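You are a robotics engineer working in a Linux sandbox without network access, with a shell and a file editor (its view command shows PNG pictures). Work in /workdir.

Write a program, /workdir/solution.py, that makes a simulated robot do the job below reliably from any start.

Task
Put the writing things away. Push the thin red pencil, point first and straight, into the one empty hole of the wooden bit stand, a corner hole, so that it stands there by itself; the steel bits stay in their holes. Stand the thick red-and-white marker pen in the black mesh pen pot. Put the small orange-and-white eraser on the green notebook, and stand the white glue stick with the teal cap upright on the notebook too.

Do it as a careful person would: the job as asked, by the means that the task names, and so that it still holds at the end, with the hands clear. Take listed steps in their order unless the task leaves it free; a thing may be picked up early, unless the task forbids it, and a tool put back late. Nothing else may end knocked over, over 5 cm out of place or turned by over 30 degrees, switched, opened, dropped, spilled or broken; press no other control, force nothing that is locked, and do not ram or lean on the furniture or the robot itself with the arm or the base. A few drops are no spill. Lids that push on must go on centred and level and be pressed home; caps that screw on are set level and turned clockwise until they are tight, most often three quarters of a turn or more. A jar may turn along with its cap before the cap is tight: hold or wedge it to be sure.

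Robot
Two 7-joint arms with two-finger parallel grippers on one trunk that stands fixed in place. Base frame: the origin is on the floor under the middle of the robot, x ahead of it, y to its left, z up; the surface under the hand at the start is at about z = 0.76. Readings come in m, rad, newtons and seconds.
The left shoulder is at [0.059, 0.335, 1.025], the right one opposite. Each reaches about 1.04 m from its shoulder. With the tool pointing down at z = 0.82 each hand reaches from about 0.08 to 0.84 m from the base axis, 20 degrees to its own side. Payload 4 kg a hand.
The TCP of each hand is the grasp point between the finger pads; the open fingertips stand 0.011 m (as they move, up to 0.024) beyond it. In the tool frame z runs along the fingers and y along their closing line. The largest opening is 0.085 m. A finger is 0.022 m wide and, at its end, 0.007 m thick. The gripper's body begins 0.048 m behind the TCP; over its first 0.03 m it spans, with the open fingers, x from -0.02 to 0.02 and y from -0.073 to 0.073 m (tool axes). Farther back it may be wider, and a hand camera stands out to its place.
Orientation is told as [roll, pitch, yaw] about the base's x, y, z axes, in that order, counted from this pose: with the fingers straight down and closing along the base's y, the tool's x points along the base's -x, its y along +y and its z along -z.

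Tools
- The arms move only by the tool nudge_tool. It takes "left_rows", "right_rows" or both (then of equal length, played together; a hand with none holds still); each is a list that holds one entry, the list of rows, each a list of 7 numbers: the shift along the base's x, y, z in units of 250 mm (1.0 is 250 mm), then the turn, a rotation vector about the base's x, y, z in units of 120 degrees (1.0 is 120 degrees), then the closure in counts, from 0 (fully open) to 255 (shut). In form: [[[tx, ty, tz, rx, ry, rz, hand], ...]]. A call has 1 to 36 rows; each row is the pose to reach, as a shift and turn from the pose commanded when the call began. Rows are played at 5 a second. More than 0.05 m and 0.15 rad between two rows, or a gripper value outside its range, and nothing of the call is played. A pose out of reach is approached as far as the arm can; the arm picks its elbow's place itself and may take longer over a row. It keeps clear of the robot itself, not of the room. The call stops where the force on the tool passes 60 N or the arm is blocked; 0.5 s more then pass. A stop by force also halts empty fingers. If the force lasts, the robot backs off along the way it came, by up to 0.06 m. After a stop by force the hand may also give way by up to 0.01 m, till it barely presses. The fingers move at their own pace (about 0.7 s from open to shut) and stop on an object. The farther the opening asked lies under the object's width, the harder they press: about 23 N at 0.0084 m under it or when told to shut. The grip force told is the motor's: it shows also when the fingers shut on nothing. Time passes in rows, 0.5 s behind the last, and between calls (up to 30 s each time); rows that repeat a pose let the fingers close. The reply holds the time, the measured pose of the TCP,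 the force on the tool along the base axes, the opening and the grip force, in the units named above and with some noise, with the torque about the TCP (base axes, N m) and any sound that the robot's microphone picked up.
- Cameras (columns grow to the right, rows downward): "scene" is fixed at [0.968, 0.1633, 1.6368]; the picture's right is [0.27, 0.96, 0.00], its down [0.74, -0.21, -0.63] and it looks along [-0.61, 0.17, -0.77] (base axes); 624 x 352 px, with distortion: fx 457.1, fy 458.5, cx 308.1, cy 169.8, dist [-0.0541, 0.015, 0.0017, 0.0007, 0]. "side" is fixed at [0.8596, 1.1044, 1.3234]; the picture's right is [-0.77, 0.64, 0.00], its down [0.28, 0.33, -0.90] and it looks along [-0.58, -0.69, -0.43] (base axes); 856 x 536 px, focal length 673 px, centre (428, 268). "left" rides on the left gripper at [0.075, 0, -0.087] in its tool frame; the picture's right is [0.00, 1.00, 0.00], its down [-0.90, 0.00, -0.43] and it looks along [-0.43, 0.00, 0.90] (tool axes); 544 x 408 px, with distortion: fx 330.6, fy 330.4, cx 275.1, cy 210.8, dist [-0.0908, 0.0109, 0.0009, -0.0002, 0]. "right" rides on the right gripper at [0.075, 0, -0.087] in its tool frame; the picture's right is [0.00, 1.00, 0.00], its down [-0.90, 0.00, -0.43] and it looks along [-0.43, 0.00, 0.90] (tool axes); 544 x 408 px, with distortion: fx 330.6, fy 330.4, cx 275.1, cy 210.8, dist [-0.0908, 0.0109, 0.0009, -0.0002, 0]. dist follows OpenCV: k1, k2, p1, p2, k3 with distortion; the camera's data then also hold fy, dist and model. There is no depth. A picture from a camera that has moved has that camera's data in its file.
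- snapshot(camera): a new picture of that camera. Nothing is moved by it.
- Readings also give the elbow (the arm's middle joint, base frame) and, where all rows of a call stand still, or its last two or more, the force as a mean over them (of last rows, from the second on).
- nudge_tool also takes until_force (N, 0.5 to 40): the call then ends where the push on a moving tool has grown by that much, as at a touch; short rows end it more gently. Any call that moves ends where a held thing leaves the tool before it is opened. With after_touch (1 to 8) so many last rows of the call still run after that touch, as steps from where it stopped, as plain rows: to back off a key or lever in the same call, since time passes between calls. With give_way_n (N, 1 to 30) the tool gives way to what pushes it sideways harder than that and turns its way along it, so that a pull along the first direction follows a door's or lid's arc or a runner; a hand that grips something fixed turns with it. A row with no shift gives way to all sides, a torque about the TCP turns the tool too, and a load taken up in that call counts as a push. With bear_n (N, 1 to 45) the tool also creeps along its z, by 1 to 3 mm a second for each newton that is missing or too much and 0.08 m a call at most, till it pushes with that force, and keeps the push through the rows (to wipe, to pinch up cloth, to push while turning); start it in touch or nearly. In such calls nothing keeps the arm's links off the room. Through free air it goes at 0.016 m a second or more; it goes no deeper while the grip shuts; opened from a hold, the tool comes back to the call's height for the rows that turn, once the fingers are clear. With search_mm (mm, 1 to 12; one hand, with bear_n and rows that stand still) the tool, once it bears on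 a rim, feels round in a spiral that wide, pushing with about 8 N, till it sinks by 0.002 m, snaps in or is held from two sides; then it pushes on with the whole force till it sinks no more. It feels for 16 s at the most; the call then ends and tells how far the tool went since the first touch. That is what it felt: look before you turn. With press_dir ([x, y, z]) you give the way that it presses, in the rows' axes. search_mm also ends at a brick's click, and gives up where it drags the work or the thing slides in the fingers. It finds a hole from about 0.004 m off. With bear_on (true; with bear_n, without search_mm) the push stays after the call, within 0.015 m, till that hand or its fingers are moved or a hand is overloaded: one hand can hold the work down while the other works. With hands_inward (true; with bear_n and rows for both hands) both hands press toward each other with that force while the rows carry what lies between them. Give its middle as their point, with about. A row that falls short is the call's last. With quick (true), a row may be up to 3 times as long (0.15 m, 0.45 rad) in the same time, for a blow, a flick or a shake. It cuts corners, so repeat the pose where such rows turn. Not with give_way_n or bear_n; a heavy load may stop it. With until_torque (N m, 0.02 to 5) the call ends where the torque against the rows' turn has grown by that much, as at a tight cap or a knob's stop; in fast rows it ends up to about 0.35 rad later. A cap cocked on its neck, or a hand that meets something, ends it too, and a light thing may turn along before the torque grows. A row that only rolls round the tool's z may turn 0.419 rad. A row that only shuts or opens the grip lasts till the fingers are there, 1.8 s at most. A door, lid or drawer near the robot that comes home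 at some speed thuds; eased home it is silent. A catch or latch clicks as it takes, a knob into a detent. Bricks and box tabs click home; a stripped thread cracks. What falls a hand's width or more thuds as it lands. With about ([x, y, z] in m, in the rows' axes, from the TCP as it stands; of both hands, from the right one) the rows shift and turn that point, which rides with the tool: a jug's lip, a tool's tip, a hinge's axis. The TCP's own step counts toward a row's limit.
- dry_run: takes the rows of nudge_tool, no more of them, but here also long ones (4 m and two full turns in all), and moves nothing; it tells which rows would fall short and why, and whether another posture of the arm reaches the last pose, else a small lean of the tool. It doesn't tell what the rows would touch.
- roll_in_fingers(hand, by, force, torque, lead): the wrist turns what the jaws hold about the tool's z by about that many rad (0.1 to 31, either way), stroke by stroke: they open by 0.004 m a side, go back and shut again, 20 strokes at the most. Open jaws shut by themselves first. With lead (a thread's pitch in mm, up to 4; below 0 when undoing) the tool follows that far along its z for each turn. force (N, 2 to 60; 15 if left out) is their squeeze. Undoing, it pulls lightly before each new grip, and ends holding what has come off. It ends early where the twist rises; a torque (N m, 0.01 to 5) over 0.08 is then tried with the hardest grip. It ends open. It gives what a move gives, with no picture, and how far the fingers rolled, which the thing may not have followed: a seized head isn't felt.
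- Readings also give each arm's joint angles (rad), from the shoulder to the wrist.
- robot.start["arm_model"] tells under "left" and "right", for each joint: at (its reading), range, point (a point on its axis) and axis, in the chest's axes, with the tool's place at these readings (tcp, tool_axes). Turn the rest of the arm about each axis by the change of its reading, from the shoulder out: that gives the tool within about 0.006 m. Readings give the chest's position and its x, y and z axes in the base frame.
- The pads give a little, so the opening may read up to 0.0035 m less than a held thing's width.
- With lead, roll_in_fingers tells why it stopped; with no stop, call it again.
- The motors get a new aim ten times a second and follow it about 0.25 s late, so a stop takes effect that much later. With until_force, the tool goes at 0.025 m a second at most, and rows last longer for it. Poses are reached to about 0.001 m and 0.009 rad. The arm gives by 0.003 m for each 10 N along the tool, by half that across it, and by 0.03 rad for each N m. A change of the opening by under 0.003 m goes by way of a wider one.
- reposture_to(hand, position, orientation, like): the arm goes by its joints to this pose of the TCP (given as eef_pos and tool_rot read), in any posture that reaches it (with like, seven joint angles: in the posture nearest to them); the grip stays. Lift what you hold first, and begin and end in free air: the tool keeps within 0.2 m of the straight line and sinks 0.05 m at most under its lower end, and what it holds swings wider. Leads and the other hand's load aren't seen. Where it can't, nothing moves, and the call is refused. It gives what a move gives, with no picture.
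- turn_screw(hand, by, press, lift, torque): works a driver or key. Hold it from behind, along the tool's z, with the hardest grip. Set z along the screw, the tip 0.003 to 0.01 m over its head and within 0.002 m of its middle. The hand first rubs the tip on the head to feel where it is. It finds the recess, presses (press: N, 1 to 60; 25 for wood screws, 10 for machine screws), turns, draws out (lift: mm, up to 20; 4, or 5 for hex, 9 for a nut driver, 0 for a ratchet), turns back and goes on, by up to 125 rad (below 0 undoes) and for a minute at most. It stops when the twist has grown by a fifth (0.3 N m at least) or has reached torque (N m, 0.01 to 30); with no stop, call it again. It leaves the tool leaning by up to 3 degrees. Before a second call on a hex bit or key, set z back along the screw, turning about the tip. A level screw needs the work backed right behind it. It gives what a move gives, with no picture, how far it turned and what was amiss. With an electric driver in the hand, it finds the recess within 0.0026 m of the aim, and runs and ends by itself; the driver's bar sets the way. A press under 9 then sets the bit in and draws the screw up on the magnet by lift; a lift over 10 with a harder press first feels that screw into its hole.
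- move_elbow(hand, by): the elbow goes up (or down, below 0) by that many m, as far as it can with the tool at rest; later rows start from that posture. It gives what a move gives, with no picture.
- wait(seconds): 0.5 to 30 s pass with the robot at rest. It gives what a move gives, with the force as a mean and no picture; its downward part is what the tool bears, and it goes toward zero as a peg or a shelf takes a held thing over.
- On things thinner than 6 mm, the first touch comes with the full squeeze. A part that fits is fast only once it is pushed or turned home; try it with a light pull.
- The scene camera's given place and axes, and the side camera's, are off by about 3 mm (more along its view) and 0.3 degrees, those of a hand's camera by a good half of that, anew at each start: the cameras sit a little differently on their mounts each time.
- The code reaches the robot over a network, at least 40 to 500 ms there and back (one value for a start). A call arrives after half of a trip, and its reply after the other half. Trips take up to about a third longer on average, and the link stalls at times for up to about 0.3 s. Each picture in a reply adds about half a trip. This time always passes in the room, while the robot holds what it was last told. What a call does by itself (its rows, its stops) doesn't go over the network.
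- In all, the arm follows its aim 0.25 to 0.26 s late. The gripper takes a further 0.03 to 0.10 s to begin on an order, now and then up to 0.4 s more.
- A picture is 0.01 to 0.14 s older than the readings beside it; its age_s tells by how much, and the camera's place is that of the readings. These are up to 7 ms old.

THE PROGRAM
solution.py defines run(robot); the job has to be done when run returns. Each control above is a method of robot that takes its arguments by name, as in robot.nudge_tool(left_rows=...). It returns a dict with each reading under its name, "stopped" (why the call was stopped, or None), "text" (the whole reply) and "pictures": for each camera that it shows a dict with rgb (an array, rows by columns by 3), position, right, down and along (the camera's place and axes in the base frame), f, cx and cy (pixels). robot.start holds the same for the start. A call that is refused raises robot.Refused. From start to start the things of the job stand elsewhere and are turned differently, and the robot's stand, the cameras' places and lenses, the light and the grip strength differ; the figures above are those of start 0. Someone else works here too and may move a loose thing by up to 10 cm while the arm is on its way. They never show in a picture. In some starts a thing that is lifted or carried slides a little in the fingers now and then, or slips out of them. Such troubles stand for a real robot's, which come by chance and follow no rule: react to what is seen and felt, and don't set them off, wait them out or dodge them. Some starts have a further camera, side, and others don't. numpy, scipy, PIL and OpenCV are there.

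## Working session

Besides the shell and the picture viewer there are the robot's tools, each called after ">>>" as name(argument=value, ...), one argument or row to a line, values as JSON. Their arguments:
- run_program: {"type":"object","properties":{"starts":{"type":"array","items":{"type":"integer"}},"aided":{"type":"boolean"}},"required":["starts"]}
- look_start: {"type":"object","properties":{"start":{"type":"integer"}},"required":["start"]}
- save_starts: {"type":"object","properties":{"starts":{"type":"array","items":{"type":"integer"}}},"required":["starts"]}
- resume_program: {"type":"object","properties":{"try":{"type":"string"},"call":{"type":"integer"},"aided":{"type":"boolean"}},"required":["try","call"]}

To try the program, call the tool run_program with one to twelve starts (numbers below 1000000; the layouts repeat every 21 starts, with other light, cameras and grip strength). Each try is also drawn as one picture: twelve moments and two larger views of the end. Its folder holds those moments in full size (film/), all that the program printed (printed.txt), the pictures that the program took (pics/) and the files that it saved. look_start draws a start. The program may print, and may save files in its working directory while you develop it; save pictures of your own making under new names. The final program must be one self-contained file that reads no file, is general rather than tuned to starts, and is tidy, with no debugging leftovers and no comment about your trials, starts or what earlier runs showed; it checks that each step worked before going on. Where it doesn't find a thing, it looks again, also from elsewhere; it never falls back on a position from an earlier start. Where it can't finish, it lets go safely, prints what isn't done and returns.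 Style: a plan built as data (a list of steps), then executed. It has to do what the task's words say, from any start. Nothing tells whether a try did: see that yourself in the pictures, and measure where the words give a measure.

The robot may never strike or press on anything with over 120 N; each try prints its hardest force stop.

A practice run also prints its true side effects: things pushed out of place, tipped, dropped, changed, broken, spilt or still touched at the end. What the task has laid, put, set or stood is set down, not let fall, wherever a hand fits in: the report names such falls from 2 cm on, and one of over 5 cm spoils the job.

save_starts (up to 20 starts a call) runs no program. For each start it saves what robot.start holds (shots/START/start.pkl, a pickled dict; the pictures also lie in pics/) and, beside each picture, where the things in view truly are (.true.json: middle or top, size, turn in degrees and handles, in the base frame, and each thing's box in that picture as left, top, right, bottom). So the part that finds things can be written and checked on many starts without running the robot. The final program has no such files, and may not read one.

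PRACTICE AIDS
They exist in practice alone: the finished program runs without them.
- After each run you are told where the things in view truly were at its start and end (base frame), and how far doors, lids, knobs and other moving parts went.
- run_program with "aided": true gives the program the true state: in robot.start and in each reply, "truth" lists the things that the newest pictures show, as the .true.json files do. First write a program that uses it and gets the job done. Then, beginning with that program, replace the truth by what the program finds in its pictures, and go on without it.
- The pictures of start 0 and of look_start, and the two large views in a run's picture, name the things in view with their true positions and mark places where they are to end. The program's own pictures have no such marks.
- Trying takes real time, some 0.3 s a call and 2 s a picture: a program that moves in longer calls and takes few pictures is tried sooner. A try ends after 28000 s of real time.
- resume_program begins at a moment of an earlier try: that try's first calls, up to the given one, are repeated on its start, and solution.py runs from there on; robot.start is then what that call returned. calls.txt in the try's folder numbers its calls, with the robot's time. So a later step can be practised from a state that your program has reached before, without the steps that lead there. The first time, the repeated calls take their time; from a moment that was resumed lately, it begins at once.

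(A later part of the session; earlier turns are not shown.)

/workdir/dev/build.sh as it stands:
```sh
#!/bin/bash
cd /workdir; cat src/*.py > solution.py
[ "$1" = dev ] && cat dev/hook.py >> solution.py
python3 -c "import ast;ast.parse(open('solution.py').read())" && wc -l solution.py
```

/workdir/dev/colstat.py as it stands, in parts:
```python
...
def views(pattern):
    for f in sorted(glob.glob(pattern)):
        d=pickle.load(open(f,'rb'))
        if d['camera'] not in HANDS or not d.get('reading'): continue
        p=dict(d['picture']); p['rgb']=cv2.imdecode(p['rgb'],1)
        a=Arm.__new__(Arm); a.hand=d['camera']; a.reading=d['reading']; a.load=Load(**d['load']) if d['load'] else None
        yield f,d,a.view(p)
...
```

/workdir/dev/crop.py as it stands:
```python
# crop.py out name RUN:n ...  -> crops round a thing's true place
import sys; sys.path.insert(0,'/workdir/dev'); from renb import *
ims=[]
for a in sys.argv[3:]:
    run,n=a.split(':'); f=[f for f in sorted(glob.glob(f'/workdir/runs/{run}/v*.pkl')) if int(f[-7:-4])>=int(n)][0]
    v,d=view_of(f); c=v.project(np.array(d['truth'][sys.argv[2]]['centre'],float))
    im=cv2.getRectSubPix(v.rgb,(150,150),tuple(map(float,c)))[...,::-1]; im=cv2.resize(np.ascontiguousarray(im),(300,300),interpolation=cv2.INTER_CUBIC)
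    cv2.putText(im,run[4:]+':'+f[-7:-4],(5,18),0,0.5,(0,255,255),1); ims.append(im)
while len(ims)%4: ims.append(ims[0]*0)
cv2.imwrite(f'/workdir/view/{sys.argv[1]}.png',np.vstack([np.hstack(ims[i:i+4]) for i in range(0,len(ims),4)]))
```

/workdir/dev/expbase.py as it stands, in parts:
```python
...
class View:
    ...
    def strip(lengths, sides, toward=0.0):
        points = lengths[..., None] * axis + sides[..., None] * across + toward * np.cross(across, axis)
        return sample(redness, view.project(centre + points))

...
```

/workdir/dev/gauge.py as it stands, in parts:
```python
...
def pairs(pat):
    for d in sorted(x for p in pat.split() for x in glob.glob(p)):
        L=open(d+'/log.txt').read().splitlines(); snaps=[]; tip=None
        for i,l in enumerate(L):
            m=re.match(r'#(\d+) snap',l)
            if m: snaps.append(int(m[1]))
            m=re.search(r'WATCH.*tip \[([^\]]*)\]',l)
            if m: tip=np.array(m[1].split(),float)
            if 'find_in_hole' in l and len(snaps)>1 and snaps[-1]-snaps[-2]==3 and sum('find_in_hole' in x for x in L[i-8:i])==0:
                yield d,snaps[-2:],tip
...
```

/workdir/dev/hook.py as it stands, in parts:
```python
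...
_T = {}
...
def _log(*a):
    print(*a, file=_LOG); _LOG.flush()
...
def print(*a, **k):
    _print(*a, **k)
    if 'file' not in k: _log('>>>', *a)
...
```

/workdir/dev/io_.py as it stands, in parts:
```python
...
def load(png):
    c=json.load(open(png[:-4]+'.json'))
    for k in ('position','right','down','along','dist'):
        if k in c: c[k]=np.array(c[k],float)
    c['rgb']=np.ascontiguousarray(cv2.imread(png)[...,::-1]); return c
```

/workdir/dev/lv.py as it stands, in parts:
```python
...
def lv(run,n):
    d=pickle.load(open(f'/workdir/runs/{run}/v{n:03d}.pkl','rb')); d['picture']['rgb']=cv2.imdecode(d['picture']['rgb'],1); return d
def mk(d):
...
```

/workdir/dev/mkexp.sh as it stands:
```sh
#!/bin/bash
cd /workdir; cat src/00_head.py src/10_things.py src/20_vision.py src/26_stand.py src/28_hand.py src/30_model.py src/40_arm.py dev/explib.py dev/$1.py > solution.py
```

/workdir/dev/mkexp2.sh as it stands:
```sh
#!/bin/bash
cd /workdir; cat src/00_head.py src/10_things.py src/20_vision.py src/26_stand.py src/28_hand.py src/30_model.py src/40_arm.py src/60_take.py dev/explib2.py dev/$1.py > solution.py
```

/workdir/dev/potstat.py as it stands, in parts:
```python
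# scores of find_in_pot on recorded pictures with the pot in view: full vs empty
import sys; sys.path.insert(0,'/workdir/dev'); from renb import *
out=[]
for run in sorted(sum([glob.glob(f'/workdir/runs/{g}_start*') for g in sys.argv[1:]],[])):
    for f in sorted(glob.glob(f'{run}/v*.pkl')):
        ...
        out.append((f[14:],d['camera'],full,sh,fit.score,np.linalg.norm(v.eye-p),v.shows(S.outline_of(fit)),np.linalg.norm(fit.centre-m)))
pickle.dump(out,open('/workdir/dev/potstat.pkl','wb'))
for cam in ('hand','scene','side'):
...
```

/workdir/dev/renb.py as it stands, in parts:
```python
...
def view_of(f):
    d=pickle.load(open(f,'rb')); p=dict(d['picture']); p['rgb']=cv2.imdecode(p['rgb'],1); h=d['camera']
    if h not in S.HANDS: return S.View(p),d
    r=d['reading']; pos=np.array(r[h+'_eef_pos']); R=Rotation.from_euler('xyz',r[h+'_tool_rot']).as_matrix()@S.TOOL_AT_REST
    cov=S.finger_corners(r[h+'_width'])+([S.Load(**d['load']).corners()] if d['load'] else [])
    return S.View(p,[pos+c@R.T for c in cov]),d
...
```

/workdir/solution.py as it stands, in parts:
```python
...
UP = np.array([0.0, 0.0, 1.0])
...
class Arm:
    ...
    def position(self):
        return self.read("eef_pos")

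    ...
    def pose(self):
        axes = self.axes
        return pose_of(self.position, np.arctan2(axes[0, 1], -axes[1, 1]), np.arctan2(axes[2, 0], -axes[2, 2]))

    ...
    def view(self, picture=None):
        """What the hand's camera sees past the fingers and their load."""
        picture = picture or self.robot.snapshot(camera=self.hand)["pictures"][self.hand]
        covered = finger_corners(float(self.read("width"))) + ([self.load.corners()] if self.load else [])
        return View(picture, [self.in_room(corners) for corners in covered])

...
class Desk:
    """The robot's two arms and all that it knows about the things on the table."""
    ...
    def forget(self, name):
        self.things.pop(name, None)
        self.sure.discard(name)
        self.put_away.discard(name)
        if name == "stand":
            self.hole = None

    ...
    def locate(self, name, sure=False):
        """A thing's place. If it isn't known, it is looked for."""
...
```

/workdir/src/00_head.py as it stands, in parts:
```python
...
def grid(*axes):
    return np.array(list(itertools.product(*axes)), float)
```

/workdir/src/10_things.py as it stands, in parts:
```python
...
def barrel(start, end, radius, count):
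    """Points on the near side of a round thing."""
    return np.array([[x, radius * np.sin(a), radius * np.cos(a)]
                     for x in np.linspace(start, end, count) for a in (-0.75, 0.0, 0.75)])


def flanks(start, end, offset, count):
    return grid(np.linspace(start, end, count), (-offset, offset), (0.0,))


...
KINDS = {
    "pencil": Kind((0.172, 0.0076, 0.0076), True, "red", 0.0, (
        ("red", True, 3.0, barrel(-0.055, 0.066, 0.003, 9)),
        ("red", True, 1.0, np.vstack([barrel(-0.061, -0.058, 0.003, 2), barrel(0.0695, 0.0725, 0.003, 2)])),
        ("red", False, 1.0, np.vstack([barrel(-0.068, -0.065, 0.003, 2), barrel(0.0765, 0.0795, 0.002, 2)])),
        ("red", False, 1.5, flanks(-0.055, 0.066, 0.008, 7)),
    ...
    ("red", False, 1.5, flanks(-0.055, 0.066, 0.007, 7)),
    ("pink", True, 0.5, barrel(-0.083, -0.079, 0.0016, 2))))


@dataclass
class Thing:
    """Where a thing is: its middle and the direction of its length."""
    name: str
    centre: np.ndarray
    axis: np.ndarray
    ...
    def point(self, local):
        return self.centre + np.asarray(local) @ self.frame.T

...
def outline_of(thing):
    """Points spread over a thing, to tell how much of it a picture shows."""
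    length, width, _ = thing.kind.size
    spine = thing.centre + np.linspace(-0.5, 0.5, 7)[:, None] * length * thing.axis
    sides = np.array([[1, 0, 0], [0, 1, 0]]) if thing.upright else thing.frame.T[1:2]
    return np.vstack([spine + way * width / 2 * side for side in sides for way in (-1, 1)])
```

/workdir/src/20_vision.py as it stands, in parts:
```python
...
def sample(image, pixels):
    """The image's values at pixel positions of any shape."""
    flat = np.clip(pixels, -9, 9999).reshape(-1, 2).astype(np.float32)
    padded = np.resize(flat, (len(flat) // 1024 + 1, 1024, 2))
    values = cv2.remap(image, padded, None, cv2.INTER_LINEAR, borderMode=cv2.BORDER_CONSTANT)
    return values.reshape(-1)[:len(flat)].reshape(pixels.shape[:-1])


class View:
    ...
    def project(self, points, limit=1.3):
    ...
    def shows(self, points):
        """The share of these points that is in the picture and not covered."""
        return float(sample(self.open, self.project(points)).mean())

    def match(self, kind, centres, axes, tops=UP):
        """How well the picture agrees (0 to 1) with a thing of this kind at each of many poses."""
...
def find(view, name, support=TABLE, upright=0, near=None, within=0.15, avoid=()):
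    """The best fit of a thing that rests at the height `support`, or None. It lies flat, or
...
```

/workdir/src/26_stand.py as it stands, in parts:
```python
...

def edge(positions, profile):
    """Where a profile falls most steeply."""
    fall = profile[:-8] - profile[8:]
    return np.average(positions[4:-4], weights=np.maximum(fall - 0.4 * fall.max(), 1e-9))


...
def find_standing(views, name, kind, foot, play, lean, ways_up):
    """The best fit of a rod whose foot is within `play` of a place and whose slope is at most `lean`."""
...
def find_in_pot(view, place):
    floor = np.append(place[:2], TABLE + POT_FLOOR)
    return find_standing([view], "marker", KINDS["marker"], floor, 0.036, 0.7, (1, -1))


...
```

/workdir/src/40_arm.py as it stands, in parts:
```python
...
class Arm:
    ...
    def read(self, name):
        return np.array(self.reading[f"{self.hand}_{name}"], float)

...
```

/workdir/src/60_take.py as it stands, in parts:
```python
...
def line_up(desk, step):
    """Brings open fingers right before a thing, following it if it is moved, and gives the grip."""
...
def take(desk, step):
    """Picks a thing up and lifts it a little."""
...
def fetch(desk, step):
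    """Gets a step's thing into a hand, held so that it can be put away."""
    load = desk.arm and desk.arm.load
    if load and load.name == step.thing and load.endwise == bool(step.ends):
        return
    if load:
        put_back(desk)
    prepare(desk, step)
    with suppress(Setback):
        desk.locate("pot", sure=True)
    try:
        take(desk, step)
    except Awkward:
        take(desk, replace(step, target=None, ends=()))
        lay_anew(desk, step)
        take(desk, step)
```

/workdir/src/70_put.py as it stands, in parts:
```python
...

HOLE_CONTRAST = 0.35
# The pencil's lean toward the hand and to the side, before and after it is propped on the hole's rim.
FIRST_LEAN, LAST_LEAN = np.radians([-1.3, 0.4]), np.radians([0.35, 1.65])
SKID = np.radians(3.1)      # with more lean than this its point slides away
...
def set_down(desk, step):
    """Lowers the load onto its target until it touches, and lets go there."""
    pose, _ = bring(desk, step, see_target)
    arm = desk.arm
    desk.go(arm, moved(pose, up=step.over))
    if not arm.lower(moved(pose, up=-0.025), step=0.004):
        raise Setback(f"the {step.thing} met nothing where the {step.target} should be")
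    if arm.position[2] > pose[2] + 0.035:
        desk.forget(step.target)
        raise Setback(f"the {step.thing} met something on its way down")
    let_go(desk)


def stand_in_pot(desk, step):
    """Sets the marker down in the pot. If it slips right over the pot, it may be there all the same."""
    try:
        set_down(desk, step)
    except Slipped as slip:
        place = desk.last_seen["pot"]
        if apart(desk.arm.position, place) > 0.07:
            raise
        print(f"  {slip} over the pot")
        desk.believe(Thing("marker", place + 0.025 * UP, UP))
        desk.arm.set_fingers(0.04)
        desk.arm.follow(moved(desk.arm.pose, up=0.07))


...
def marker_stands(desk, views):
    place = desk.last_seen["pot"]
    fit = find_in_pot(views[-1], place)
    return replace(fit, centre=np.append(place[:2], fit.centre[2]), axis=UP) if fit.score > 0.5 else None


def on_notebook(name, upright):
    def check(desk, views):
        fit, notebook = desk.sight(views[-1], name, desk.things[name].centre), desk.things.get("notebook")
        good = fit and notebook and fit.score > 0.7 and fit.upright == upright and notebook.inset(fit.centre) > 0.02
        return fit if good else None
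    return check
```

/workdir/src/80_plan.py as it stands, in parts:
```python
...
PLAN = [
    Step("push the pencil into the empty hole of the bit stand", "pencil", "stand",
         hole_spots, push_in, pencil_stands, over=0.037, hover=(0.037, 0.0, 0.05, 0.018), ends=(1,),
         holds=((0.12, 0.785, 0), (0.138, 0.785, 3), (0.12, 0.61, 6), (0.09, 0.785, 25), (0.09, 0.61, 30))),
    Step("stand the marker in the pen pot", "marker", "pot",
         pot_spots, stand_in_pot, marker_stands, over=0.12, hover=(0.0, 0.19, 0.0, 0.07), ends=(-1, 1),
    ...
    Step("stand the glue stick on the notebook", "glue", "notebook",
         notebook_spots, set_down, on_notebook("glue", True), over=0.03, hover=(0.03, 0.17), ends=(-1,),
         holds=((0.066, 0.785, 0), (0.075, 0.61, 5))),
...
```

```bash
cd /workdir && cat > dev/potvar.py <<'E'
import sys; sys.path.insert(0,'/workdir/dev'); from renb import *
from dataclasses import replace
o=[r for r in pickle.load(open('dev/potstat.pkl','rb')) if r[3]>0.7]
b,fl=S.barrel,S.flanks
V={'old':S.KINDS['marker'].patches,
 'a':(("red",True,3.0,b(0.023,0.063,0.0085,6)),("white",True,0.6,b(-0.056,0.014,0.008,6)),("red",True,0.3,b(-0.066,-0.063,0.005,2)),("red",False,1.5,b(-0.05,0.012,0.004,6)),("red",False,1.0,np.vstack([fl(0.022,0.064,0.015,4),fl(0.078,0.084,0.003,2)]))),
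 'b':(("red",True,3.0,b(0.023,0.063,0.0085,6)),("white",True,1.0,b(-0.056,0.014,0.008,6)),("red",True,0.5,b(-0.066,-0.063,0.005,2)),("red",False,1.0,b(-0.05,0.012,0.004,6)),("red",False,1.0,np.vstack([fl(0.022,0.064,0.015,4),fl(0.078,0.084,0.003,2)]))),
}
R={k:[] for k in V}
for r in o:
    v,d=view_of('runs/'+r[0]); p=np.array(d['truth']['pot']['centre'],float); fl_=np.append(p[:2],0.765)
    for k,pa in V.items():
        f=S.find_standing([v],'marker',replace(S.KINDS['marker'],patches=pa),fl_,0.036,0.7,(1,-1))
        R[k].append((r[0],'hand' if r[1] in S.HANDS else r[1],r[2],f.score,v.shows(S.outline_of(f))))
for k,rs in R.items():
  for cam in ('hand','scene','side'):
    for full in (True,False):
      s=[r[3] for r in rs if r[1]==cam and r[2]==full and r[4]>0.7]
      print(k,cam,'full ' if full else 'empty',len(s),np.round(np.percentile(s,[0,5,25,50,75,95,100]),2))
pickle.dump(R,open('dev/potvar.pkl','wb'))
E
time python3 dev/potvar.py
```

```text
old hand full  58 [0.53 0.67 0.7  0.77 0.8  0.84 0.87]
old hand empty 14 [0.2  0.2  0.26 0.27 0.29 0.31 0.32]
old scene full  49 [0.46 0.51 0.61 0.65 0.7  0.83 0.86]
old scene empty 36 [0.18 0.18 0.22 0.23 0.25 0.27 0.28]
old side full  49 [0.2  0.53 0.65 0.74 0.78 0.82 0.9 ]
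old side empty 36 [0.21 0.21 0.23 0.26 0.27 0.52 0.59]
a hand full  61 [0.74 0.78 0.87 0.89 0.92 0.94 0.94]
a hand empty 14 [0.27 0.27 0.37 0.41 0.44 0.46 0.47]
a scene full  49 [0.7  0.74 0.8  0.83 0.85 0.91 0.93]
a scene empty 36 [0.26 0.26 0.27 0.28 0.29 0.3  0.3 ]
a side full  49 [0.27 0.74 0.86 0.9  0.92 0.94 0.97]
a side empty 36 [0.27 0.27 0.28 0.29 0.3  0.7  0.72]
b hand full  61 [0.63 0.73 0.81 0.84 0.87 0.9  0.92]
b hand empty 14 [0.23 0.23 0.28 0.36 0.37 0.38 0.39]
b scene full  49 [0.59 0.62 0.72 0.75 0.8  0.86 0.92]
b scene empty 36 [0.22 0.22 0.24 0.25 0.26 0.27 0.28]
b side full  49 [0.23 0.65 0.79 0.84 0.87 0.91 0.95]
b side empty 36 [0.24 0.24 0.25 0.27 0.28 0.61 0.64]
real	0m43.327s
user	0m42.960s
sys	0m0.611s
```

```bash
cd /workdir && cat dev/ed.py && cat > dev/printstat.py <<'E'
import sys,re; sys.path.insert(0,'/workdir/dev'); from renb import *
res=[]
for run in sorted(sum([glob.glob(f'/workdir/runs/{g}_start*') for g in sys.argv[1:]],[])):
    L=open(run+'/log.txt').read().splitlines(); snap=None; seen=None
    for l in L:
        m=re.match(r'#(\d+) snap',l)
        if m: snap=int(m[1]); seen=None
        if 'see eraser' in l and ' 1.00 ' not in l: seen=snap
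        if seen and re.match(r'#\d+ t.* uf ',l):
            v,d=view_of(f'{run}/v{seen:03d}.pkl'); t=d['truth']['eraser']; seen=None
            e=S.find(v,'eraser',t['centre'][2]-0.006,near=np.array(t['centre']))
            if not e or np.linalg.norm(v.eye-e.centre)>0.2: continue
            pts=e.point(S.grid(np.linspace(-0.021,-0.001,40),np.linspace(-0.006,0.006,24),(0.006,)))
            sh=S.sample(cv2.GaussianBlur(v.shade,(0,0),1.0),v.project(pts)).reshape(40,24)
            c=np.median(sh,1)-np.sort(sh,1)[:,2]
            res.append((round(float(c.mean()),3),round(float(np.median(sh)-np.percentile(sh,8)),3),round(v.shows(pts),2),t['tilt'],run[14:]))
res.sort(); print(len(res)); print(*res[:9],res[len(res)//2],res[-1],sep='\n')
E
python3 dev/printstat.py 036 037 038 039 040 041
```

```text
def sub(p, old, new, n=1):
    p='/workdir/'+p; s=open(p).read(); assert s.count(old)>=1, (p, old); open(p,'w').write(s.replace(old,new) if n==0 else s.replace(old,new,n))
def between(p, a, b, new):
    p='/workdir/'+p; s=open(p).read(); i=s.index(a); j=s.index(b,i) if b else len(s); open(p,'w').write(s[:i]+new+s[j:])
57
(0.014, 0.025, 1.0, 0, '039_start133')
(0.031, 0.031, 1.0, 0, '037_start49')
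(0.039, 0.037, 1.0, 0, '041_start7')
(0.04, 0.031, 1.0, 0, '039_start139')
(0.04, 0.05, 1.0, 0, '036_start7')
(0.04, 0.051, 1.0, 0, '038_start118')
(0.054, 0.04, 1.0, 0, '038_start123')
(0.07, 0.108, 1.0, 0, '040_start35')
(0.084, 0.096, 1.0, 0, '038_start108')
(0.281, 0.289, 1.0, 0, '041_start54')
(0.354, 0.364, 1.0, 0, '041_start53')
```

```bash
cd /workdir && python3 - <<'E'
import re,os
a=[]
for run in '039_start133 037_start49 041_start7 039_start139 036_start7 038_start118 038_start123 040_start35'.split():
    snap=seen=None
    for l in open(f'runs/{run}/log.txt'):
        m=re.match(r'#(\d+) snap',l)
        if m: snap=int(m[1]); seen=None
        if 'see eraser' in l and ' 1.00 ' not in l: seen=snap; s=l
        if seen and re.match(r'#\d+ t.* uf ',l): a.append(f'{run}:{seen}'); print(run,s.strip()); break
os.system('python3 dev/crop.py g eraser '+' '.join(a))
E
```

```text
039_start133 see eraser 0.99 [0.927 0.423] err [-1 -1 0] -0.2
037_start49 see eraser 0.99 [0.928 0.425] err [-0 1 0] -1.3
041_start7 see eraser 0.99 [0.928 0.427] err [-0 3 0] 0.4
039_start139 see eraser 0.99 [0.894 0.222] err [0 1 0] -1.1
036_start7 see eraser 0.98 [0.929 0.428] err [1 4 0] -0.6
038_start118 see eraser 0.92 [0.894 0.218] err [0 -3 0] -0.4
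038_start123 see eraser 0.99 [0.592 0.394] err [-3 0 0] -1.3
040_start35 see eraser 0.91 [0.723 0.270] err [-4 -0 0] -0.6
```

View /workdir/view/g.png

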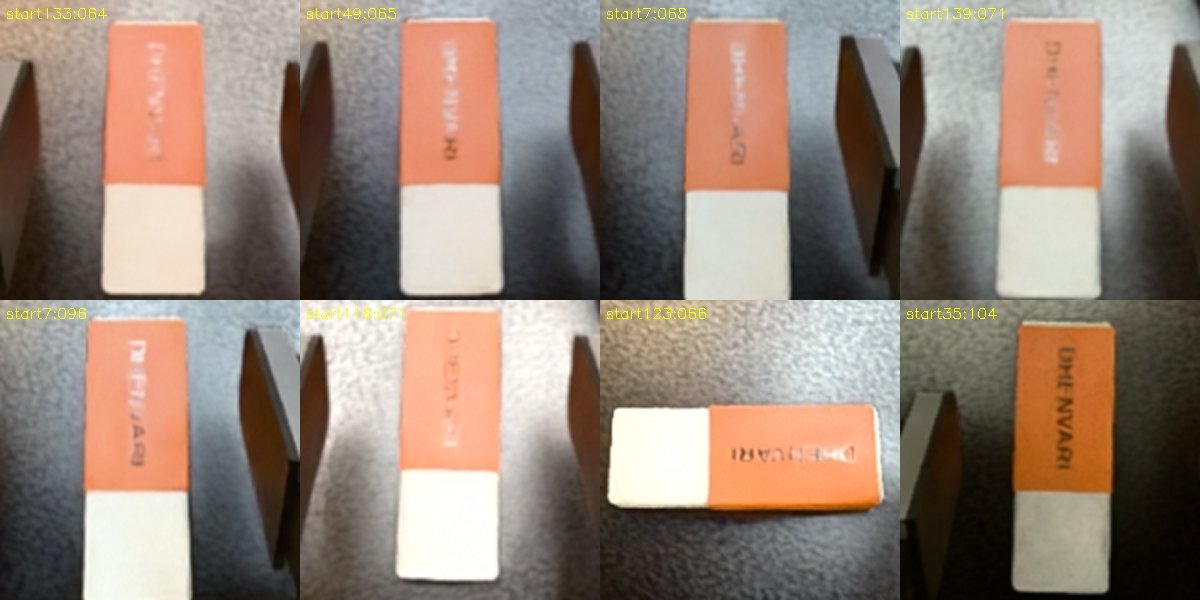

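```bash
cd /workdir && cat > dev/printstat.py <<'E'
import sys,re; sys.path.insert(0,'/workdir/dev'); from renb import *
res=[]
def rough(v,e):
    pts=e.point(S.grid(np.linspace(-0.022,0.0,60),np.linspace(-0.007,0.007,29),(0.006,)))
    px=v.project(pts); im=v.rgb.astype(np.float32)
    fine=cv2.GaussianBlur(im,(0,0),0.9)-cv2.GaussianBlur(im,(0,0),2.2)
    r=np.linalg.norm([S.sample(fine[...,c],px) for c in range(3)],axis=0).reshape(60,29).mean(0)
    g=np.array([S.sample(cv2.GaussianBlur(im[...,c],(0,0),0.8),px) for c in range(3)]).reshape(3,60,29)
    dev=np.linalg.norm(g-np.median(g,2,keepdims=True),axis=0).mean(0)
    return r[10:19].mean(),np.r_[r[:5],r[-5:]].mean(),dev[10:19].mean(),np.r_[dev[:5],dev[-5:]].mean()
for run in sorted(sum([glob.glob(f'/workdir/runs/{g}_start*') for g in sys.argv[1:]],[])):
    L=open(run+'/log.txt').read().splitlines(); snap=None; seen=[]
    for l in L:
        m=re.match(r'#(\d+) snap',l)
        if m: snap=int(m[1])
        if re.match(r'#\d+ t',l) and ' uf ' not in l: last=None
        if 'see eraser' in l and snap: seen.append(snap); last=snap
        if seen and re.match(r'#\d+ t.* uf ',l) and last==seen[-1]:
            o=[]
            for n in seen[-2:]:
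                v,d=view_of(f'{run}/v{n:03d}.pkl'); t=d['truth']['eraser']
                e=S.find(v,'eraser',t['centre'][2]-0.006,near=np.array(t['centre']))
                if e and e.score>0.8 and not d['load']: o.append((round(np.linalg.norm(v.eye-e.centre),2),*np.round(rough(v,e),1)))
            if o and o[-1][0]<0.2: res.append((round(float(o[-1][3]/o[-1][4]),2),t['tilt'],run[14:],np.array(o).tolist()))
res.sort(); print(len(res)); print(*res[:9],res[len(res)//2],res[-1],sep='\n')
E
python3 dev/printstat.py 036 037 038 039 040 041
```

```text
67
(0.32, 180, '041_start4', [[0.26, 0.6000000238418579, 1.0, 1.100000023841858, 2.0999999046325684], [0.16, 0.6000000238418579, 0.6000000238418579, 1.600000023841858, 5.0]])
(1.05, 0, '041_start19', [[0.25, 10.800000190734863, 2.0999999046325684, 38.0, 9.899999618530273], [0.16, 10.100000381469727, 1.2000000476837158, 30.200000762939453, 28.700000762939453]])
(1.81, 0, '037_start60', [[0.26, 5.400000095367432, 3.0, 13.899999618530273, 6.0], [0.16, 10.5, 1.0, 33.70000076293945, 18.600000381469727]])
(1.82, 0, '039_start145', [[0.26, 13.100000381469727, 2.0, 44.599998474121094, 7.599999904632568], [0.16, 10.399999618530273, 1.399999976158142, 36.400001525878906, 20.0]])
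(1.88, 0, '038_start117', [[0.26, 14.899999618530273, 1.7999999523162842, 52.400001525878906, 5.5], [0.15, 11.600000381469727, 1.399999976158142, 34.400001525878906, 18.299999237060547]])
(1.92, 0, '038_start123', [[0.26, 6.699999809265137, 2.299999952316284, 14.800000190734863, 6.400000095367432], [0.16, 10.199999809265137, 0.699999988079071, 26.899999618530273, 14.0]])
(2.07, 0, '038_start124', [[0.26, 11.800000190734863, 2.0, 43.79999923706055, 10.5], [0.16, 9.5, 1.2000000476837158, 31.399999618530273, 15.199999809265137]])
(2.18, 0, '036_start43', [[0.26, 4.099999904632568, 2.0999999046325684, 9.600000381469727, 9.600000381469727], [0.16, 13.100000381469727, 0.800000011920929, 47.29999923706055, 21.700000762939453]])
(2.41, 0, '040_start125', [[0.25, 10.300000190734863, 1.600000023841858, 41.5, 6.099999904632568], [0.16, 8.100000381469727, 2.0999999046325684, 30.899999618530273, 12.800000190734863]])
(5.11, 0, '037_start54', [[0.26, 6.800000190734863, 1.399999976158142, 23.700000762939453, 7.800000190734863], [0.15, 10.5, 0.8999999761581421, 55.20000076293945, 10.800000190734863]])
(16.88, 0, '038_start111', [[0.26, 2.700000047683716, 1.0, 5.900000095367432, 5.599999904632568], [0.15, 10.0, 1.0, 54.0, 3.200000047683716]])
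```

```bash
cd /workdir && sed -i 's/res.append((round(float(o\[-1\]\[3\]\/o\[-1\]\[4\]),2)/res.append((round(float(o[-1][1]),2)/; s/np.array(o).tolist()/np.round(np.array(o,float)[:,:3],2).tolist()/' dev/printstat.py && echo "print('margins',np.round(np.percentile([r[3][-1][2] for r in res],[5,50,90,100]),1))" >> dev/printstat.py && python3 dev/printstat.py 036 037 038 039 040 041
```

```text
67
(0.6, 180, '041_start4', [[0.26, 0.6, 1.0], [0.16, 0.6, 0.6]])
(4.1, 0, '038_start118', [[0.26, 6.3, 1.8], [0.16, 4.1, 0.8]])
(5.1, 0, '039_start139', [[0.26, 3.4, 1.2], [0.16, 5.1, 0.8]])
(5.9, 0, '039_start133', [[0.26, 3.2, 1.1], [0.16, 5.9, 0.7]])
(7.1, 0, '041_start7', [[0.26, 4.5, 0.9], [0.16, 7.1, 0.6]])
(7.2, 0, '039_start125', [[0.25, 10.5, 1.4], [0.16, 7.2, 1.9]])
(7.4, 0, '038_start108', [[0.25, 10.8, 4.9], [0.16, 7.4, 1.2]])
(7.8, 0, '037_start49', [[0.26, 4.9, 1.1], [0.16, 7.8, 0.6]])
(8.0, 0, '038_start125', [[0.25, 11.1, 1.5], [0.16, 8.0, 2.6]])
(10.4, 0, '039_start145', [[0.26, 13.1, 2.0], [0.16, 10.4, 1.4]])
(16.0, 0, '036_start45', [[0.26, 7.5, 3.8], [0.16, 16.0, 0.8]])
margins [0.7 1.3 2.  2.6]
```

```bash
cd /workdir && python3 - <<'E'
import sys; sys.path.insert(0,'dev'); from ed import *
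sub('src/10_things.py','''    ("pink", True, 0.5, barrel(-0.083, -0.079, 0.0016, 2))))
''','''    ("pink", True, 0.5, barrel(-0.083, -0.079, 0.0016, 2))))
MARKER_IN_POT = replace(KINDS["marker"], patches=(     # its barrel is in shadow or behind the mesh
    ("red", True, 3.0, barrel(0.023, 0.063, 0.0085, 6)),
    ("white", True, 0.6, barrel(-0.056, 0.014, 0.008, 6)),
    ("red", True, 0.3, barrel(-0.066, -0.063, 0.005, 2)),
    ("red", False, 1.5, barrel(-0.05, 0.012, 0.004, 6)),
    ("red", False, 1.0, np.vstack([flanks(0.022, 0.064, 0.015, 4), flanks(0.078, 0.084, 0.003, 2)]))))
''')
sub('src/26_stand.py','find_standing([view], "marker", KINDS["marker"], floor','find_standing([view], "marker", MARKER_IN_POT, floor')
sub('src/26_stand.py','''def edge(positions, profile):''','''def shows_lettering(view, eraser):
    """Whether the eraser lies with its printed face up. Glare may make the print darker or lighter."""
    image = view.rgb.astype(np.float32)
    detail = np.linalg.norm(cv2.GaussianBlur(image, (0, 0), 0.9) - cv2.GaussianBlur(image, (0, 0), 2.2), axis=2)
    strip = eraser.point(grid(np.linspace(-0.022, 0.0, 60), np.linspace(-0.002, 0.002, 9), (0.006,)))
    return sample(detail, view.project(strip)).mean() > 2.5


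def edge(positions, profile):''')
sub('src/70_put.py','''    return replace(fit, centre=np.append(place[:2], fit.centre[2]), axis=UP) if fit.score > 0.5 else None''',
'''    good = fit.score > 0.73 and views[-1].shows(outline_of(fit)) > 0.7
    return replace(fit, centre=np.append(place[:2], fit.centre[2]), axis=UP) if good else None''')
sub('src/70_put.py','if arm.position[2] > pose[2] + 0.035:','if arm.position[2] > pose[2] + MOST_SLIDE:')
sub('src/70_put.py','''HOLE_CONTRAST = 0.35
''','''HOLE_CONTRAST = 0.35
MOST_SLIDE = 0.05           # a load may hang this much lower in the fingers than where it was gripped
''')
sub('src/70_put.py','''def stand_in_pot(desk, step):''','''def turn_face_up(desk, step):
    """If the eraser has landed face down, it is taken by one end, set on the other a little
    past upright, and left to settle on its other face."""
    tipping = replace(step, ends=(1, -1), holds=((0.05, 0.96, 0),))
    for _ in range(2):
        line_up(desk, step)
        if shows_lettering(desk.arm.view(), desk.things[step.thing]):
            return
        print(f"  the {step.thing} lies face down")
        take(desk, tipping)
        tilt = desk.arm.load.tilt - 0.3
        desk.arm.load = replace(desk.arm.load, down=np.array([-np.sin(tilt), 0.0, np.cos(tilt)]))
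        set_down(desk, tipping)
        desk.forget(step.thing)


def stand_in_pot(desk, step):''')
sub('src/60_take.py','''        desk.locate("pot", sure=True)
    try:
        take(desk, step)''','''        desk.locate("pot", sure=True)
    if step.thing == "eraser" and step.thing in desk.taken_with:
        with suppress(Awkward):
            turn_face_up(desk, step)
    try:
        take(desk, step)''')
sub('src/80_plan.py','on_notebook("glue", True), over=0.03, hover=(0.03, 0.17)','on_notebook("glue", True), over=MOST_SLIDE, hover=(0.03, 0.17)')
E
dev/build.sh dev; cat >> solution.py <<'E'
# forced test: pretend the eraser had been dropped and was face down at the first look
_sl = shows_lettering; _cnt = [0]
def shows_lettering(v, e):
    _cnt[0] += 1; r = _sl(v, e); _log('    LETTERING', r, _T['eraser'].get('tilt'))
    return r and _cnt[0] > 1
PLAN[:] = [PLAN[2]]
_i2 = Desk.__init__
def _i3(s, robot):
    _i2(s, robot); s.taken_with['eraser'] = None
Desk.__init__ = _i3
E
```

```text
1930 solution.py
```

>>> run_program(
  starts=[0,3,8,14],
  aided=true,
)

```text
start 0: the program ran to its end; ended at 96 s after 75 calls; force stops 0; side effects: none; picture: runs/042_start0/film.png
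truly, at the start (base frame, m): pencil middle [0.32, 0.35, 0.764], turned -90.0 degrees; stand hole for the size eight star bit top [0.407, 0.428, 0.77], turned -90.0 degrees; marker pen middle [0.32, 0.55, 0.769], turned -90.0 degrees; pen pot middle [0.39, 0.243, 0.809], turned 107.0 degrees; eraser middle [0.33, 0.765, 0.766], turned -62.0 degrees; notebook middle [0.55, 0.592, 0.766], turned 88.0 degrees; glue stick middle [0.436, 0.132, 0.808], turned 0.0 degrees; two millimetre hex bit middle [0.433, 0.428, 0.783], turned 0.0 degrees; size ten star bit middle [0.407, 0.404, 0.783], turned 0.0 degrees; two and a half millimetre hex bit middle [0.433, 0.404, 0.783], turned 0.0 degrees; size fifteen star bit middle [0.407, 0.38, 0.783], turned 0.0 degrees; three millimetre hex bit middle [0.433, 0.38, 0.783], turned 0.0 degrees; size twenty star bit middle [0.407, 0.356, 0.783], turned 0.0 degrees; bit stand middle [0.42, 0.38, 0.769], turned -90.0 degrees; four millimetre hex bit middle [0.433, 0.356, 0.783], turned 0.0 degrees; small cross bit middle [0.407, 0.332, 0.783], turned 0.0 degrees
truly, at the end (base frame, m): pencil middle [0.32, 0.35, 0.764], turned -90.0 degrees; stand hole for the size eight star bit top [0.407, 0.428, 0.77], turned -90.0 degrees; marker pen middle [0.32, 0.55, 0.769], turned -90.0 degrees; pen pot middle [0.39, 0.243, 0.809], turned 107.0 degrees; eraser middle [0.501, 0.595, 0.779], turned -90.0 degrees; notebook middle [0.55, 0.592, 0.766], turned 88.0 degrees; glue stick middle [0.436, 0.132, 0.808], turned 0.0 degrees
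  the eraser lies face down
  the eraser lies face down

start 3: the program ran to its end; ended at 75 s after 38 calls; force stops 0; side effects: none; picture: runs/042_start3/film.png
truly, at the start (base frame, m): pencil middle [0.58, -0.014, 0.764], turned -135.0 degrees; stand hole for the size eight star bit top [0.697, -0.021, 0.77], turned -135.0 degrees; marker pen middle [0.721, 0.127, 0.769], turned -135.0 degrees; pen pot middle [0.354, -0.182, 0.809], turned 43.0 degrees; eraser middle [0.873, 0.152, 0.766], turned -66.0 degrees; notebook middle [0.964, -0.115, 0.766], turned -150.0 degrees; glue stick middle [0.535, -0.183, 0.808], turned -143.0 degrees; size twenty star bit middle [0.646, -0.071, 0.783], turned -45.0 degrees; small cross bit middle [0.629, -0.088, 0.783], turned -45.0 degrees; size fifteen star bit middle [0.663, -0.054, 0.783], turned -45.0 degrees; bit stand middle [0.672, -0.064, 0.769], turned -135.0 degrees; four millimetre hex bit middle [0.664, -0.09, 0.783], turned -45.0 degrees; three millimetre hex bit middle [0.681, -0.073, 0.783], turned -45.0 degrees; narrow flat bit middle [0.647, -0.107, 0.783], turned -45.0 degrees; two and a half millimetre hex bit middle [0.698, -0.056, 0.783], turned -45.0 degrees
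truly, at the end (base frame, m): pencil middle [0.58, -0.014, 0.764], turned -135.0 degrees; stand hole for the size eight star bit top [0.697, -0.021, 0.77], turned -135.0 degrees; marker pen middle [0.721, 0.127, 0.769], turned -135.0 degrees; pen pot middle [0.354, -0.182, 0.809], turned 43.0 degrees; eraser middle [0.909, -0.086, 0.779], turned -16.0 degrees; notebook middle [0.964, -0.115, 0.766], turned -150.0 degrees; glue stick middle [0.535, -0.183, 0.808], turned -143.0 degrees
  the eraser lies face down

start 8: the program ran to its end; ended at 121 s after 82 calls; force stops 0; side effects: none; picture: runs/042_start8/film.png
truly, at the start (base frame, m): pencil middle [0.544, 0.021, 0.764], turned -135.0 degrees; stand hole for the size eight star bit top [0.661, 0.015, 0.77], turned -135.0 degrees; marker pen middle [0.686, 0.163, 0.769], turned -135.0 degrees; pen pot middle [0.434, -0.247, 0.809], turned 50.0 degrees; eraser middle [0.834, 0.32, 0.766], turned -123.0 degrees; notebook middle [0.909, 0.123, 0.766], turned -32.0 degrees; glue stick middle [0.528, -0.113, 0.808], turned 35.0 degrees; size twenty star bit middle [0.61, -0.036, 0.783], turned -45.0 degrees; small cross bit middle [0.593, -0.053, 0.783], turned -45.0 degrees
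truly, at the end (base frame, m): pencil middle [0.544, 0.021, 0.764], turned -135.0 degrees; stand hole for the size eight star bit top [0.661, 0.015, 0.77], turned -135.0 degrees; marker pen middle [0.686, 0.163, 0.769], turned -135.0 degrees; pen pot middle [0.434, -0.247, 0.809], turned 50.0 degrees; eraser middle [0.915, 0.181, 0.779], turned -167.0 degrees; notebook middle [0.909, 0.123, 0.766], turned -32.0 degrees; glue stick middle [0.528, -0.113, 0.808], turned 35.0 degrees; right lamp switch middle [0.606, -0.982, 1.124], turned to 9.0 degrees (shut -9.0, open 9.0)
truly, parts that move: right lamp switch turns from -9 (shut) to 9 (open) degrees: 9 at the start, 9 to 9 on the way, 9 at the end
  the eraser lies face down
  the eraser slipped out of the fingers
  the eraser slipped out of the fingers

start 14: the program ran to its end; ended at 122 s after 79 calls; force stops 0; side effects: none; picture: runs/042_start14/film.png
truly, at the start (base frame, m): pencil middle [0.509, 0.057, 0.764], turned -135.0 degrees; stand hole for the size eight star bit top [0.626, 0.05, 0.77], turned -135.0 degrees; marker pen middle [0.651, 0.198, 0.769], turned -135.0 degrees; pen pot middle [0.335, -0.171, 0.809], turned -73.0 degrees; eraser middle [0.727, 0.27, 0.766], turned 126.0 degrees; notebook middle [0.868, -0.03, 0.766], turned 54.0 degrees; glue stick middle [0.495, 0.089, 0.808], turned 123.0 degrees; small cross bit middle [0.558, -0.018, 0.783], turned -45.0 degrees; narrow flat bit middle [0.576, -0.036, 0.783], turned -45.0 degrees; size twenty star bit middle [0.575, -0.001, 0.783], turned -45.0 degrees; four millimetre hex bit middle [0.593, -0.019, 0.783], turned -45.0 degrees; size fifteen star bit middle [0.592, 0.016, 0.783], turned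 -45.0 degrees
truly, at the end (base frame, m): pencil middle [0.509, 0.057, 0.764], turned -135.0 degrees; stand hole for the size eight star bit top [0.626, 0.05, 0.77], turned -135.0 degrees; marker pen middle [0.651, 0.198, 0.769], turned -135.0 degrees; pen pot middle [0.335, -0.171, 0.809], turned -73.0 degrees; eraser middle [0.829, 0.0, 0.779], turned 130.0 degrees; notebook middle [0.868, -0.03, 0.766], turned 54.0 degrees; glue stick middle [0.495, 0.089, 0.808], turned 123.0 degrees; right lamp switch middle [0.571, -0.947, 1.124], turned to 9.0 degrees (shut -9.0, open 9.0); ring light switch middle [0.61, -0.907, 1.124], turned to 9.0 degrees (shut -9.0, open 9.0); left lamp switch middle [0.65, -0.868, 1.124], turned to 9.0 degrees (shut -9.0, open 9.0)
truly, parts that move: right lamp switch turns from -9 (shut) to 9 (open) degrees: 9 at the start, 9 to 9 on the way, 9 at the end; ring light switch turns from -9 (shut) to 9 (open) degrees: 9 at the start, 9 to 9 on the way, 9 at the end; left lamp switch turns from -9 (shut) to 9 (open) degrees: 9 at the start, 9 to 9 on the way, 9 at the end
  the eraser lies face down
  the eraser lies face down
```

```bash
cd /workdir && for s in 0 3 8 14; do echo == $s; grep -E 'LETTER|TRUTH eraser|>>>|best_grip.*0\.96\]|uf.*STOP' runs/042_start$s/log.txt | sed -e 's/ f\[.*//' -e 's/^ *//' | cut -c1-130 | uniq | head -24; done
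```

```text
== 0
LETTERING True 0
>>>   the eraser lies face down
best_grip left [0.34 0.73 0.78 2.00 0.96] w0.022 cost 4.9 cpu 0.1
best_grip left [0.34 0.74 0.78 2.09 0.96] w0.022 cost 5.5 cpu 0.1
best_grip left [0.34 0.74 0.78 2.06 0.96] w0.022 cost 5.1 cpu 0.1
TRUTH eraser [0.330 0.765 0.766] -> [0.495 0.702 0.950] yaw -62.0->135.0 tilt 107 z [0.919, 0.981]
#24 t33.0 nudge l n15 uf p[0.5788 0.6137 0.8298] y133 t-53 w0.022
TRUTH eraser [0.495 0.702 0.950] -> [0.579 0.614 0.779] yaw 135.0->133.0 tilt 180 z [0.773, 0.785]
LETTERING False 180
>>>   the eraser lies face down
best_grip left [0.55 0.64 0.80 -0.81 0.96] w0.022 cost 3.9 cpu 0.1
best_grip left [0.56 0.64 0.80 -0.82 0.96] w0.022 cost 3.9 cpu 0.1
TRUTH eraser [0.579 0.614 0.779] -> [0.537 0.448 0.949] yaw 133.0->-72.0 tilt 73 z [0.917, 0.98]
#50 t67.5 nudge l n15 uf p[0.5096 0.5723 0.8322] y-77 t-52 w0.022
TRUTH eraser [0.537 0.448 0.949] -> [0.509 0.570 0.779] yaw -72.0->-76.0 tilt 0 z [0.773, 0.785]
TRUTH eraser [0.509 0.570 0.779] -> [0.497 0.591 0.999] yaw -76.0->-92.0 tilt 0 z [0.993, 1.005]
#68 t89.6 nudge l n15 uf p[0.5006 0.5960 0.7987] y-90 t-0 w0.0218
TRUTH eraser [0.497 0.591 0.999] -> [0.501 0.595 0.779] yaw -92.0->-90.0 tilt 0 z [0.773, 0.785]
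== 3
LETTERING True 0
>>>   the eraser lies face down
best_grip left [0.86 0.18 0.78 -1.16 0.96] w0.022 cost 124.8 cpu 0.1
TRUTH eraser [0.873 0.152 0.766] -> [0.802 0.011 0.934] yaw -66.0->-43.0 tilt 0 z [0.928, 0.94]
TRUTH eraser [0.802 0.011 0.934] -> [0.773 -0.062 0.933] yaw -43.0->-13.0 tilt 0 z [0.928, 0.939]
#31 t62.0 nudge l n15 uf p[0.9005 -0.0831 0.7992] y-17 t49 w0.0219
TRUTH eraser [0.773 -0.062 0.933] -> [0.909 -0.086 0.779] yaw -13.0->-16.0 tilt 0 z [0.773, 0.785]
== 8
LETTERING True 0
>>>   the eraser lies face down
best_grip left [0.82 0.29 0.78 0.98 0.96] w0.022 cost 19.5 cpu 0.1
best_grip left [0.82 0.29 0.78 1.02 0.96] w0.022 cost 13.2 cpu 0.1
best_grip left [0.82 0.30 0.78 0.96 0.96] w0.022 cost 19.9 cpu 0.1
>>>   the eraser slipped out of the fingers
TRUTH eraser [0.834 0.320 0.766] -> [0.832 0.317 0.766] yaw -123.0->-124.0 tilt 0 z [0.76, 0.772]
TRUTH eraser [0.832 0.317 0.766] -> [0.753 0.322 0.766] yaw -124.0->-124.0 tilt 0 z [0.76, 0.772]
LETTERING True 0
>>>   the eraser slipped out of the fingers
TRUTH eraser [0.753 0.322 0.766] -> [0.768 0.224 0.766] yaw -124.0->-132.0 tilt 0 z [0.76, 0.772]
LETTERING True 0
TRUTH eraser [0.768 0.224 0.766] -> [0.808 0.155 0.966] yaw -132.0->-167.0 tilt 1 z [0.96, 0.972]
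#75 t110.5 nudge l n15 uf p[0.9098 0.1797 0.8020] y13 t34 w0.0219
TRUTH eraser [0.808 0.155 0.966] -> [0.915 0.181 0.779] yaw -167.0->-167.0 tilt 0 z [0.773, 0.785]
== 14
LETTERING True 0
>>>   the eraser lies face down
best_grip left [0.71 0.30 0.78 -0.98 0.96] w0.022 cost 6.4 cpu 0.1
best_grip left [0.71 0.30 0.78 -0.92 0.96] w0.022 cost 7.7 cpu 0.1
best_grip left [0.71 0.29 0.78 -0.95 0.96] w0.022 cost 9.5 cpu 0.1
TRUTH eraser [0.727 0.270 0.766] -> [0.683 -0.061 0.954] yaw 126.0->-151.0 tilt 107 z [0.922, 0.985]
#27 t45.9 nudge l n15 uf p[0.8088 -0.0134 0.8267] y-155 t-53 w0.022
TRUTH eraser [0.683 -0.061 0.954] -> [0.804 -0.015 0.779] yaw -151.0->-155.0 tilt 180 z [0.773, 0.785]
LETTERING False 180
>>>   the eraser lies face down
best_grip left [0.77 -0.03 0.80 0.44 0.96] w0.022 cost 5.1 cpu 0.1
best_grip left [0.77 -0.03 0.80 0.44 0.96] w0.022 cost 4.9 cpu 0.1
best_grip left [0.78 -0.02 0.80 0.38 0.96] w0.022 cost 4.9 cpu 0.1
TRUTH eraser [0.804 -0.015 0.779] -> [0.760 0.139 0.954] yaw -155.0->115.0 tilt 73 z [0.922, 0.985]
#53 t84.7 nudge l n15 uf p[0.8182 0.0215 0.8275] y113 t-52 w0.0223
TRUTH eraser [0.760 0.139 0.954] -> [0.818 0.023 0.779] yaw 115.0->113.0 tilt 0 z [0.773, 0.785]
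TRUTH eraser [0.818 0.023 0.779] -> [0.762 0.081 0.966] yaw 113.0->128.0 tilt 1 z [0.96, 0.972]
#72 t113.0 nudge l n15 uf p[0.8258 0.0045 0.8026] y-50 t34 w0.0222
TRUTH eraser [0.762 0.081 0.966] -> [0.829 0.000 0.779] yaw 128.0->130.0 tilt 0 z [0.773, 0.785]
```

```bash
cd /workdir && dev/build.sh && grep -c "DEV HOOK" solution.py
```

```text
1829 solution.py
0
```

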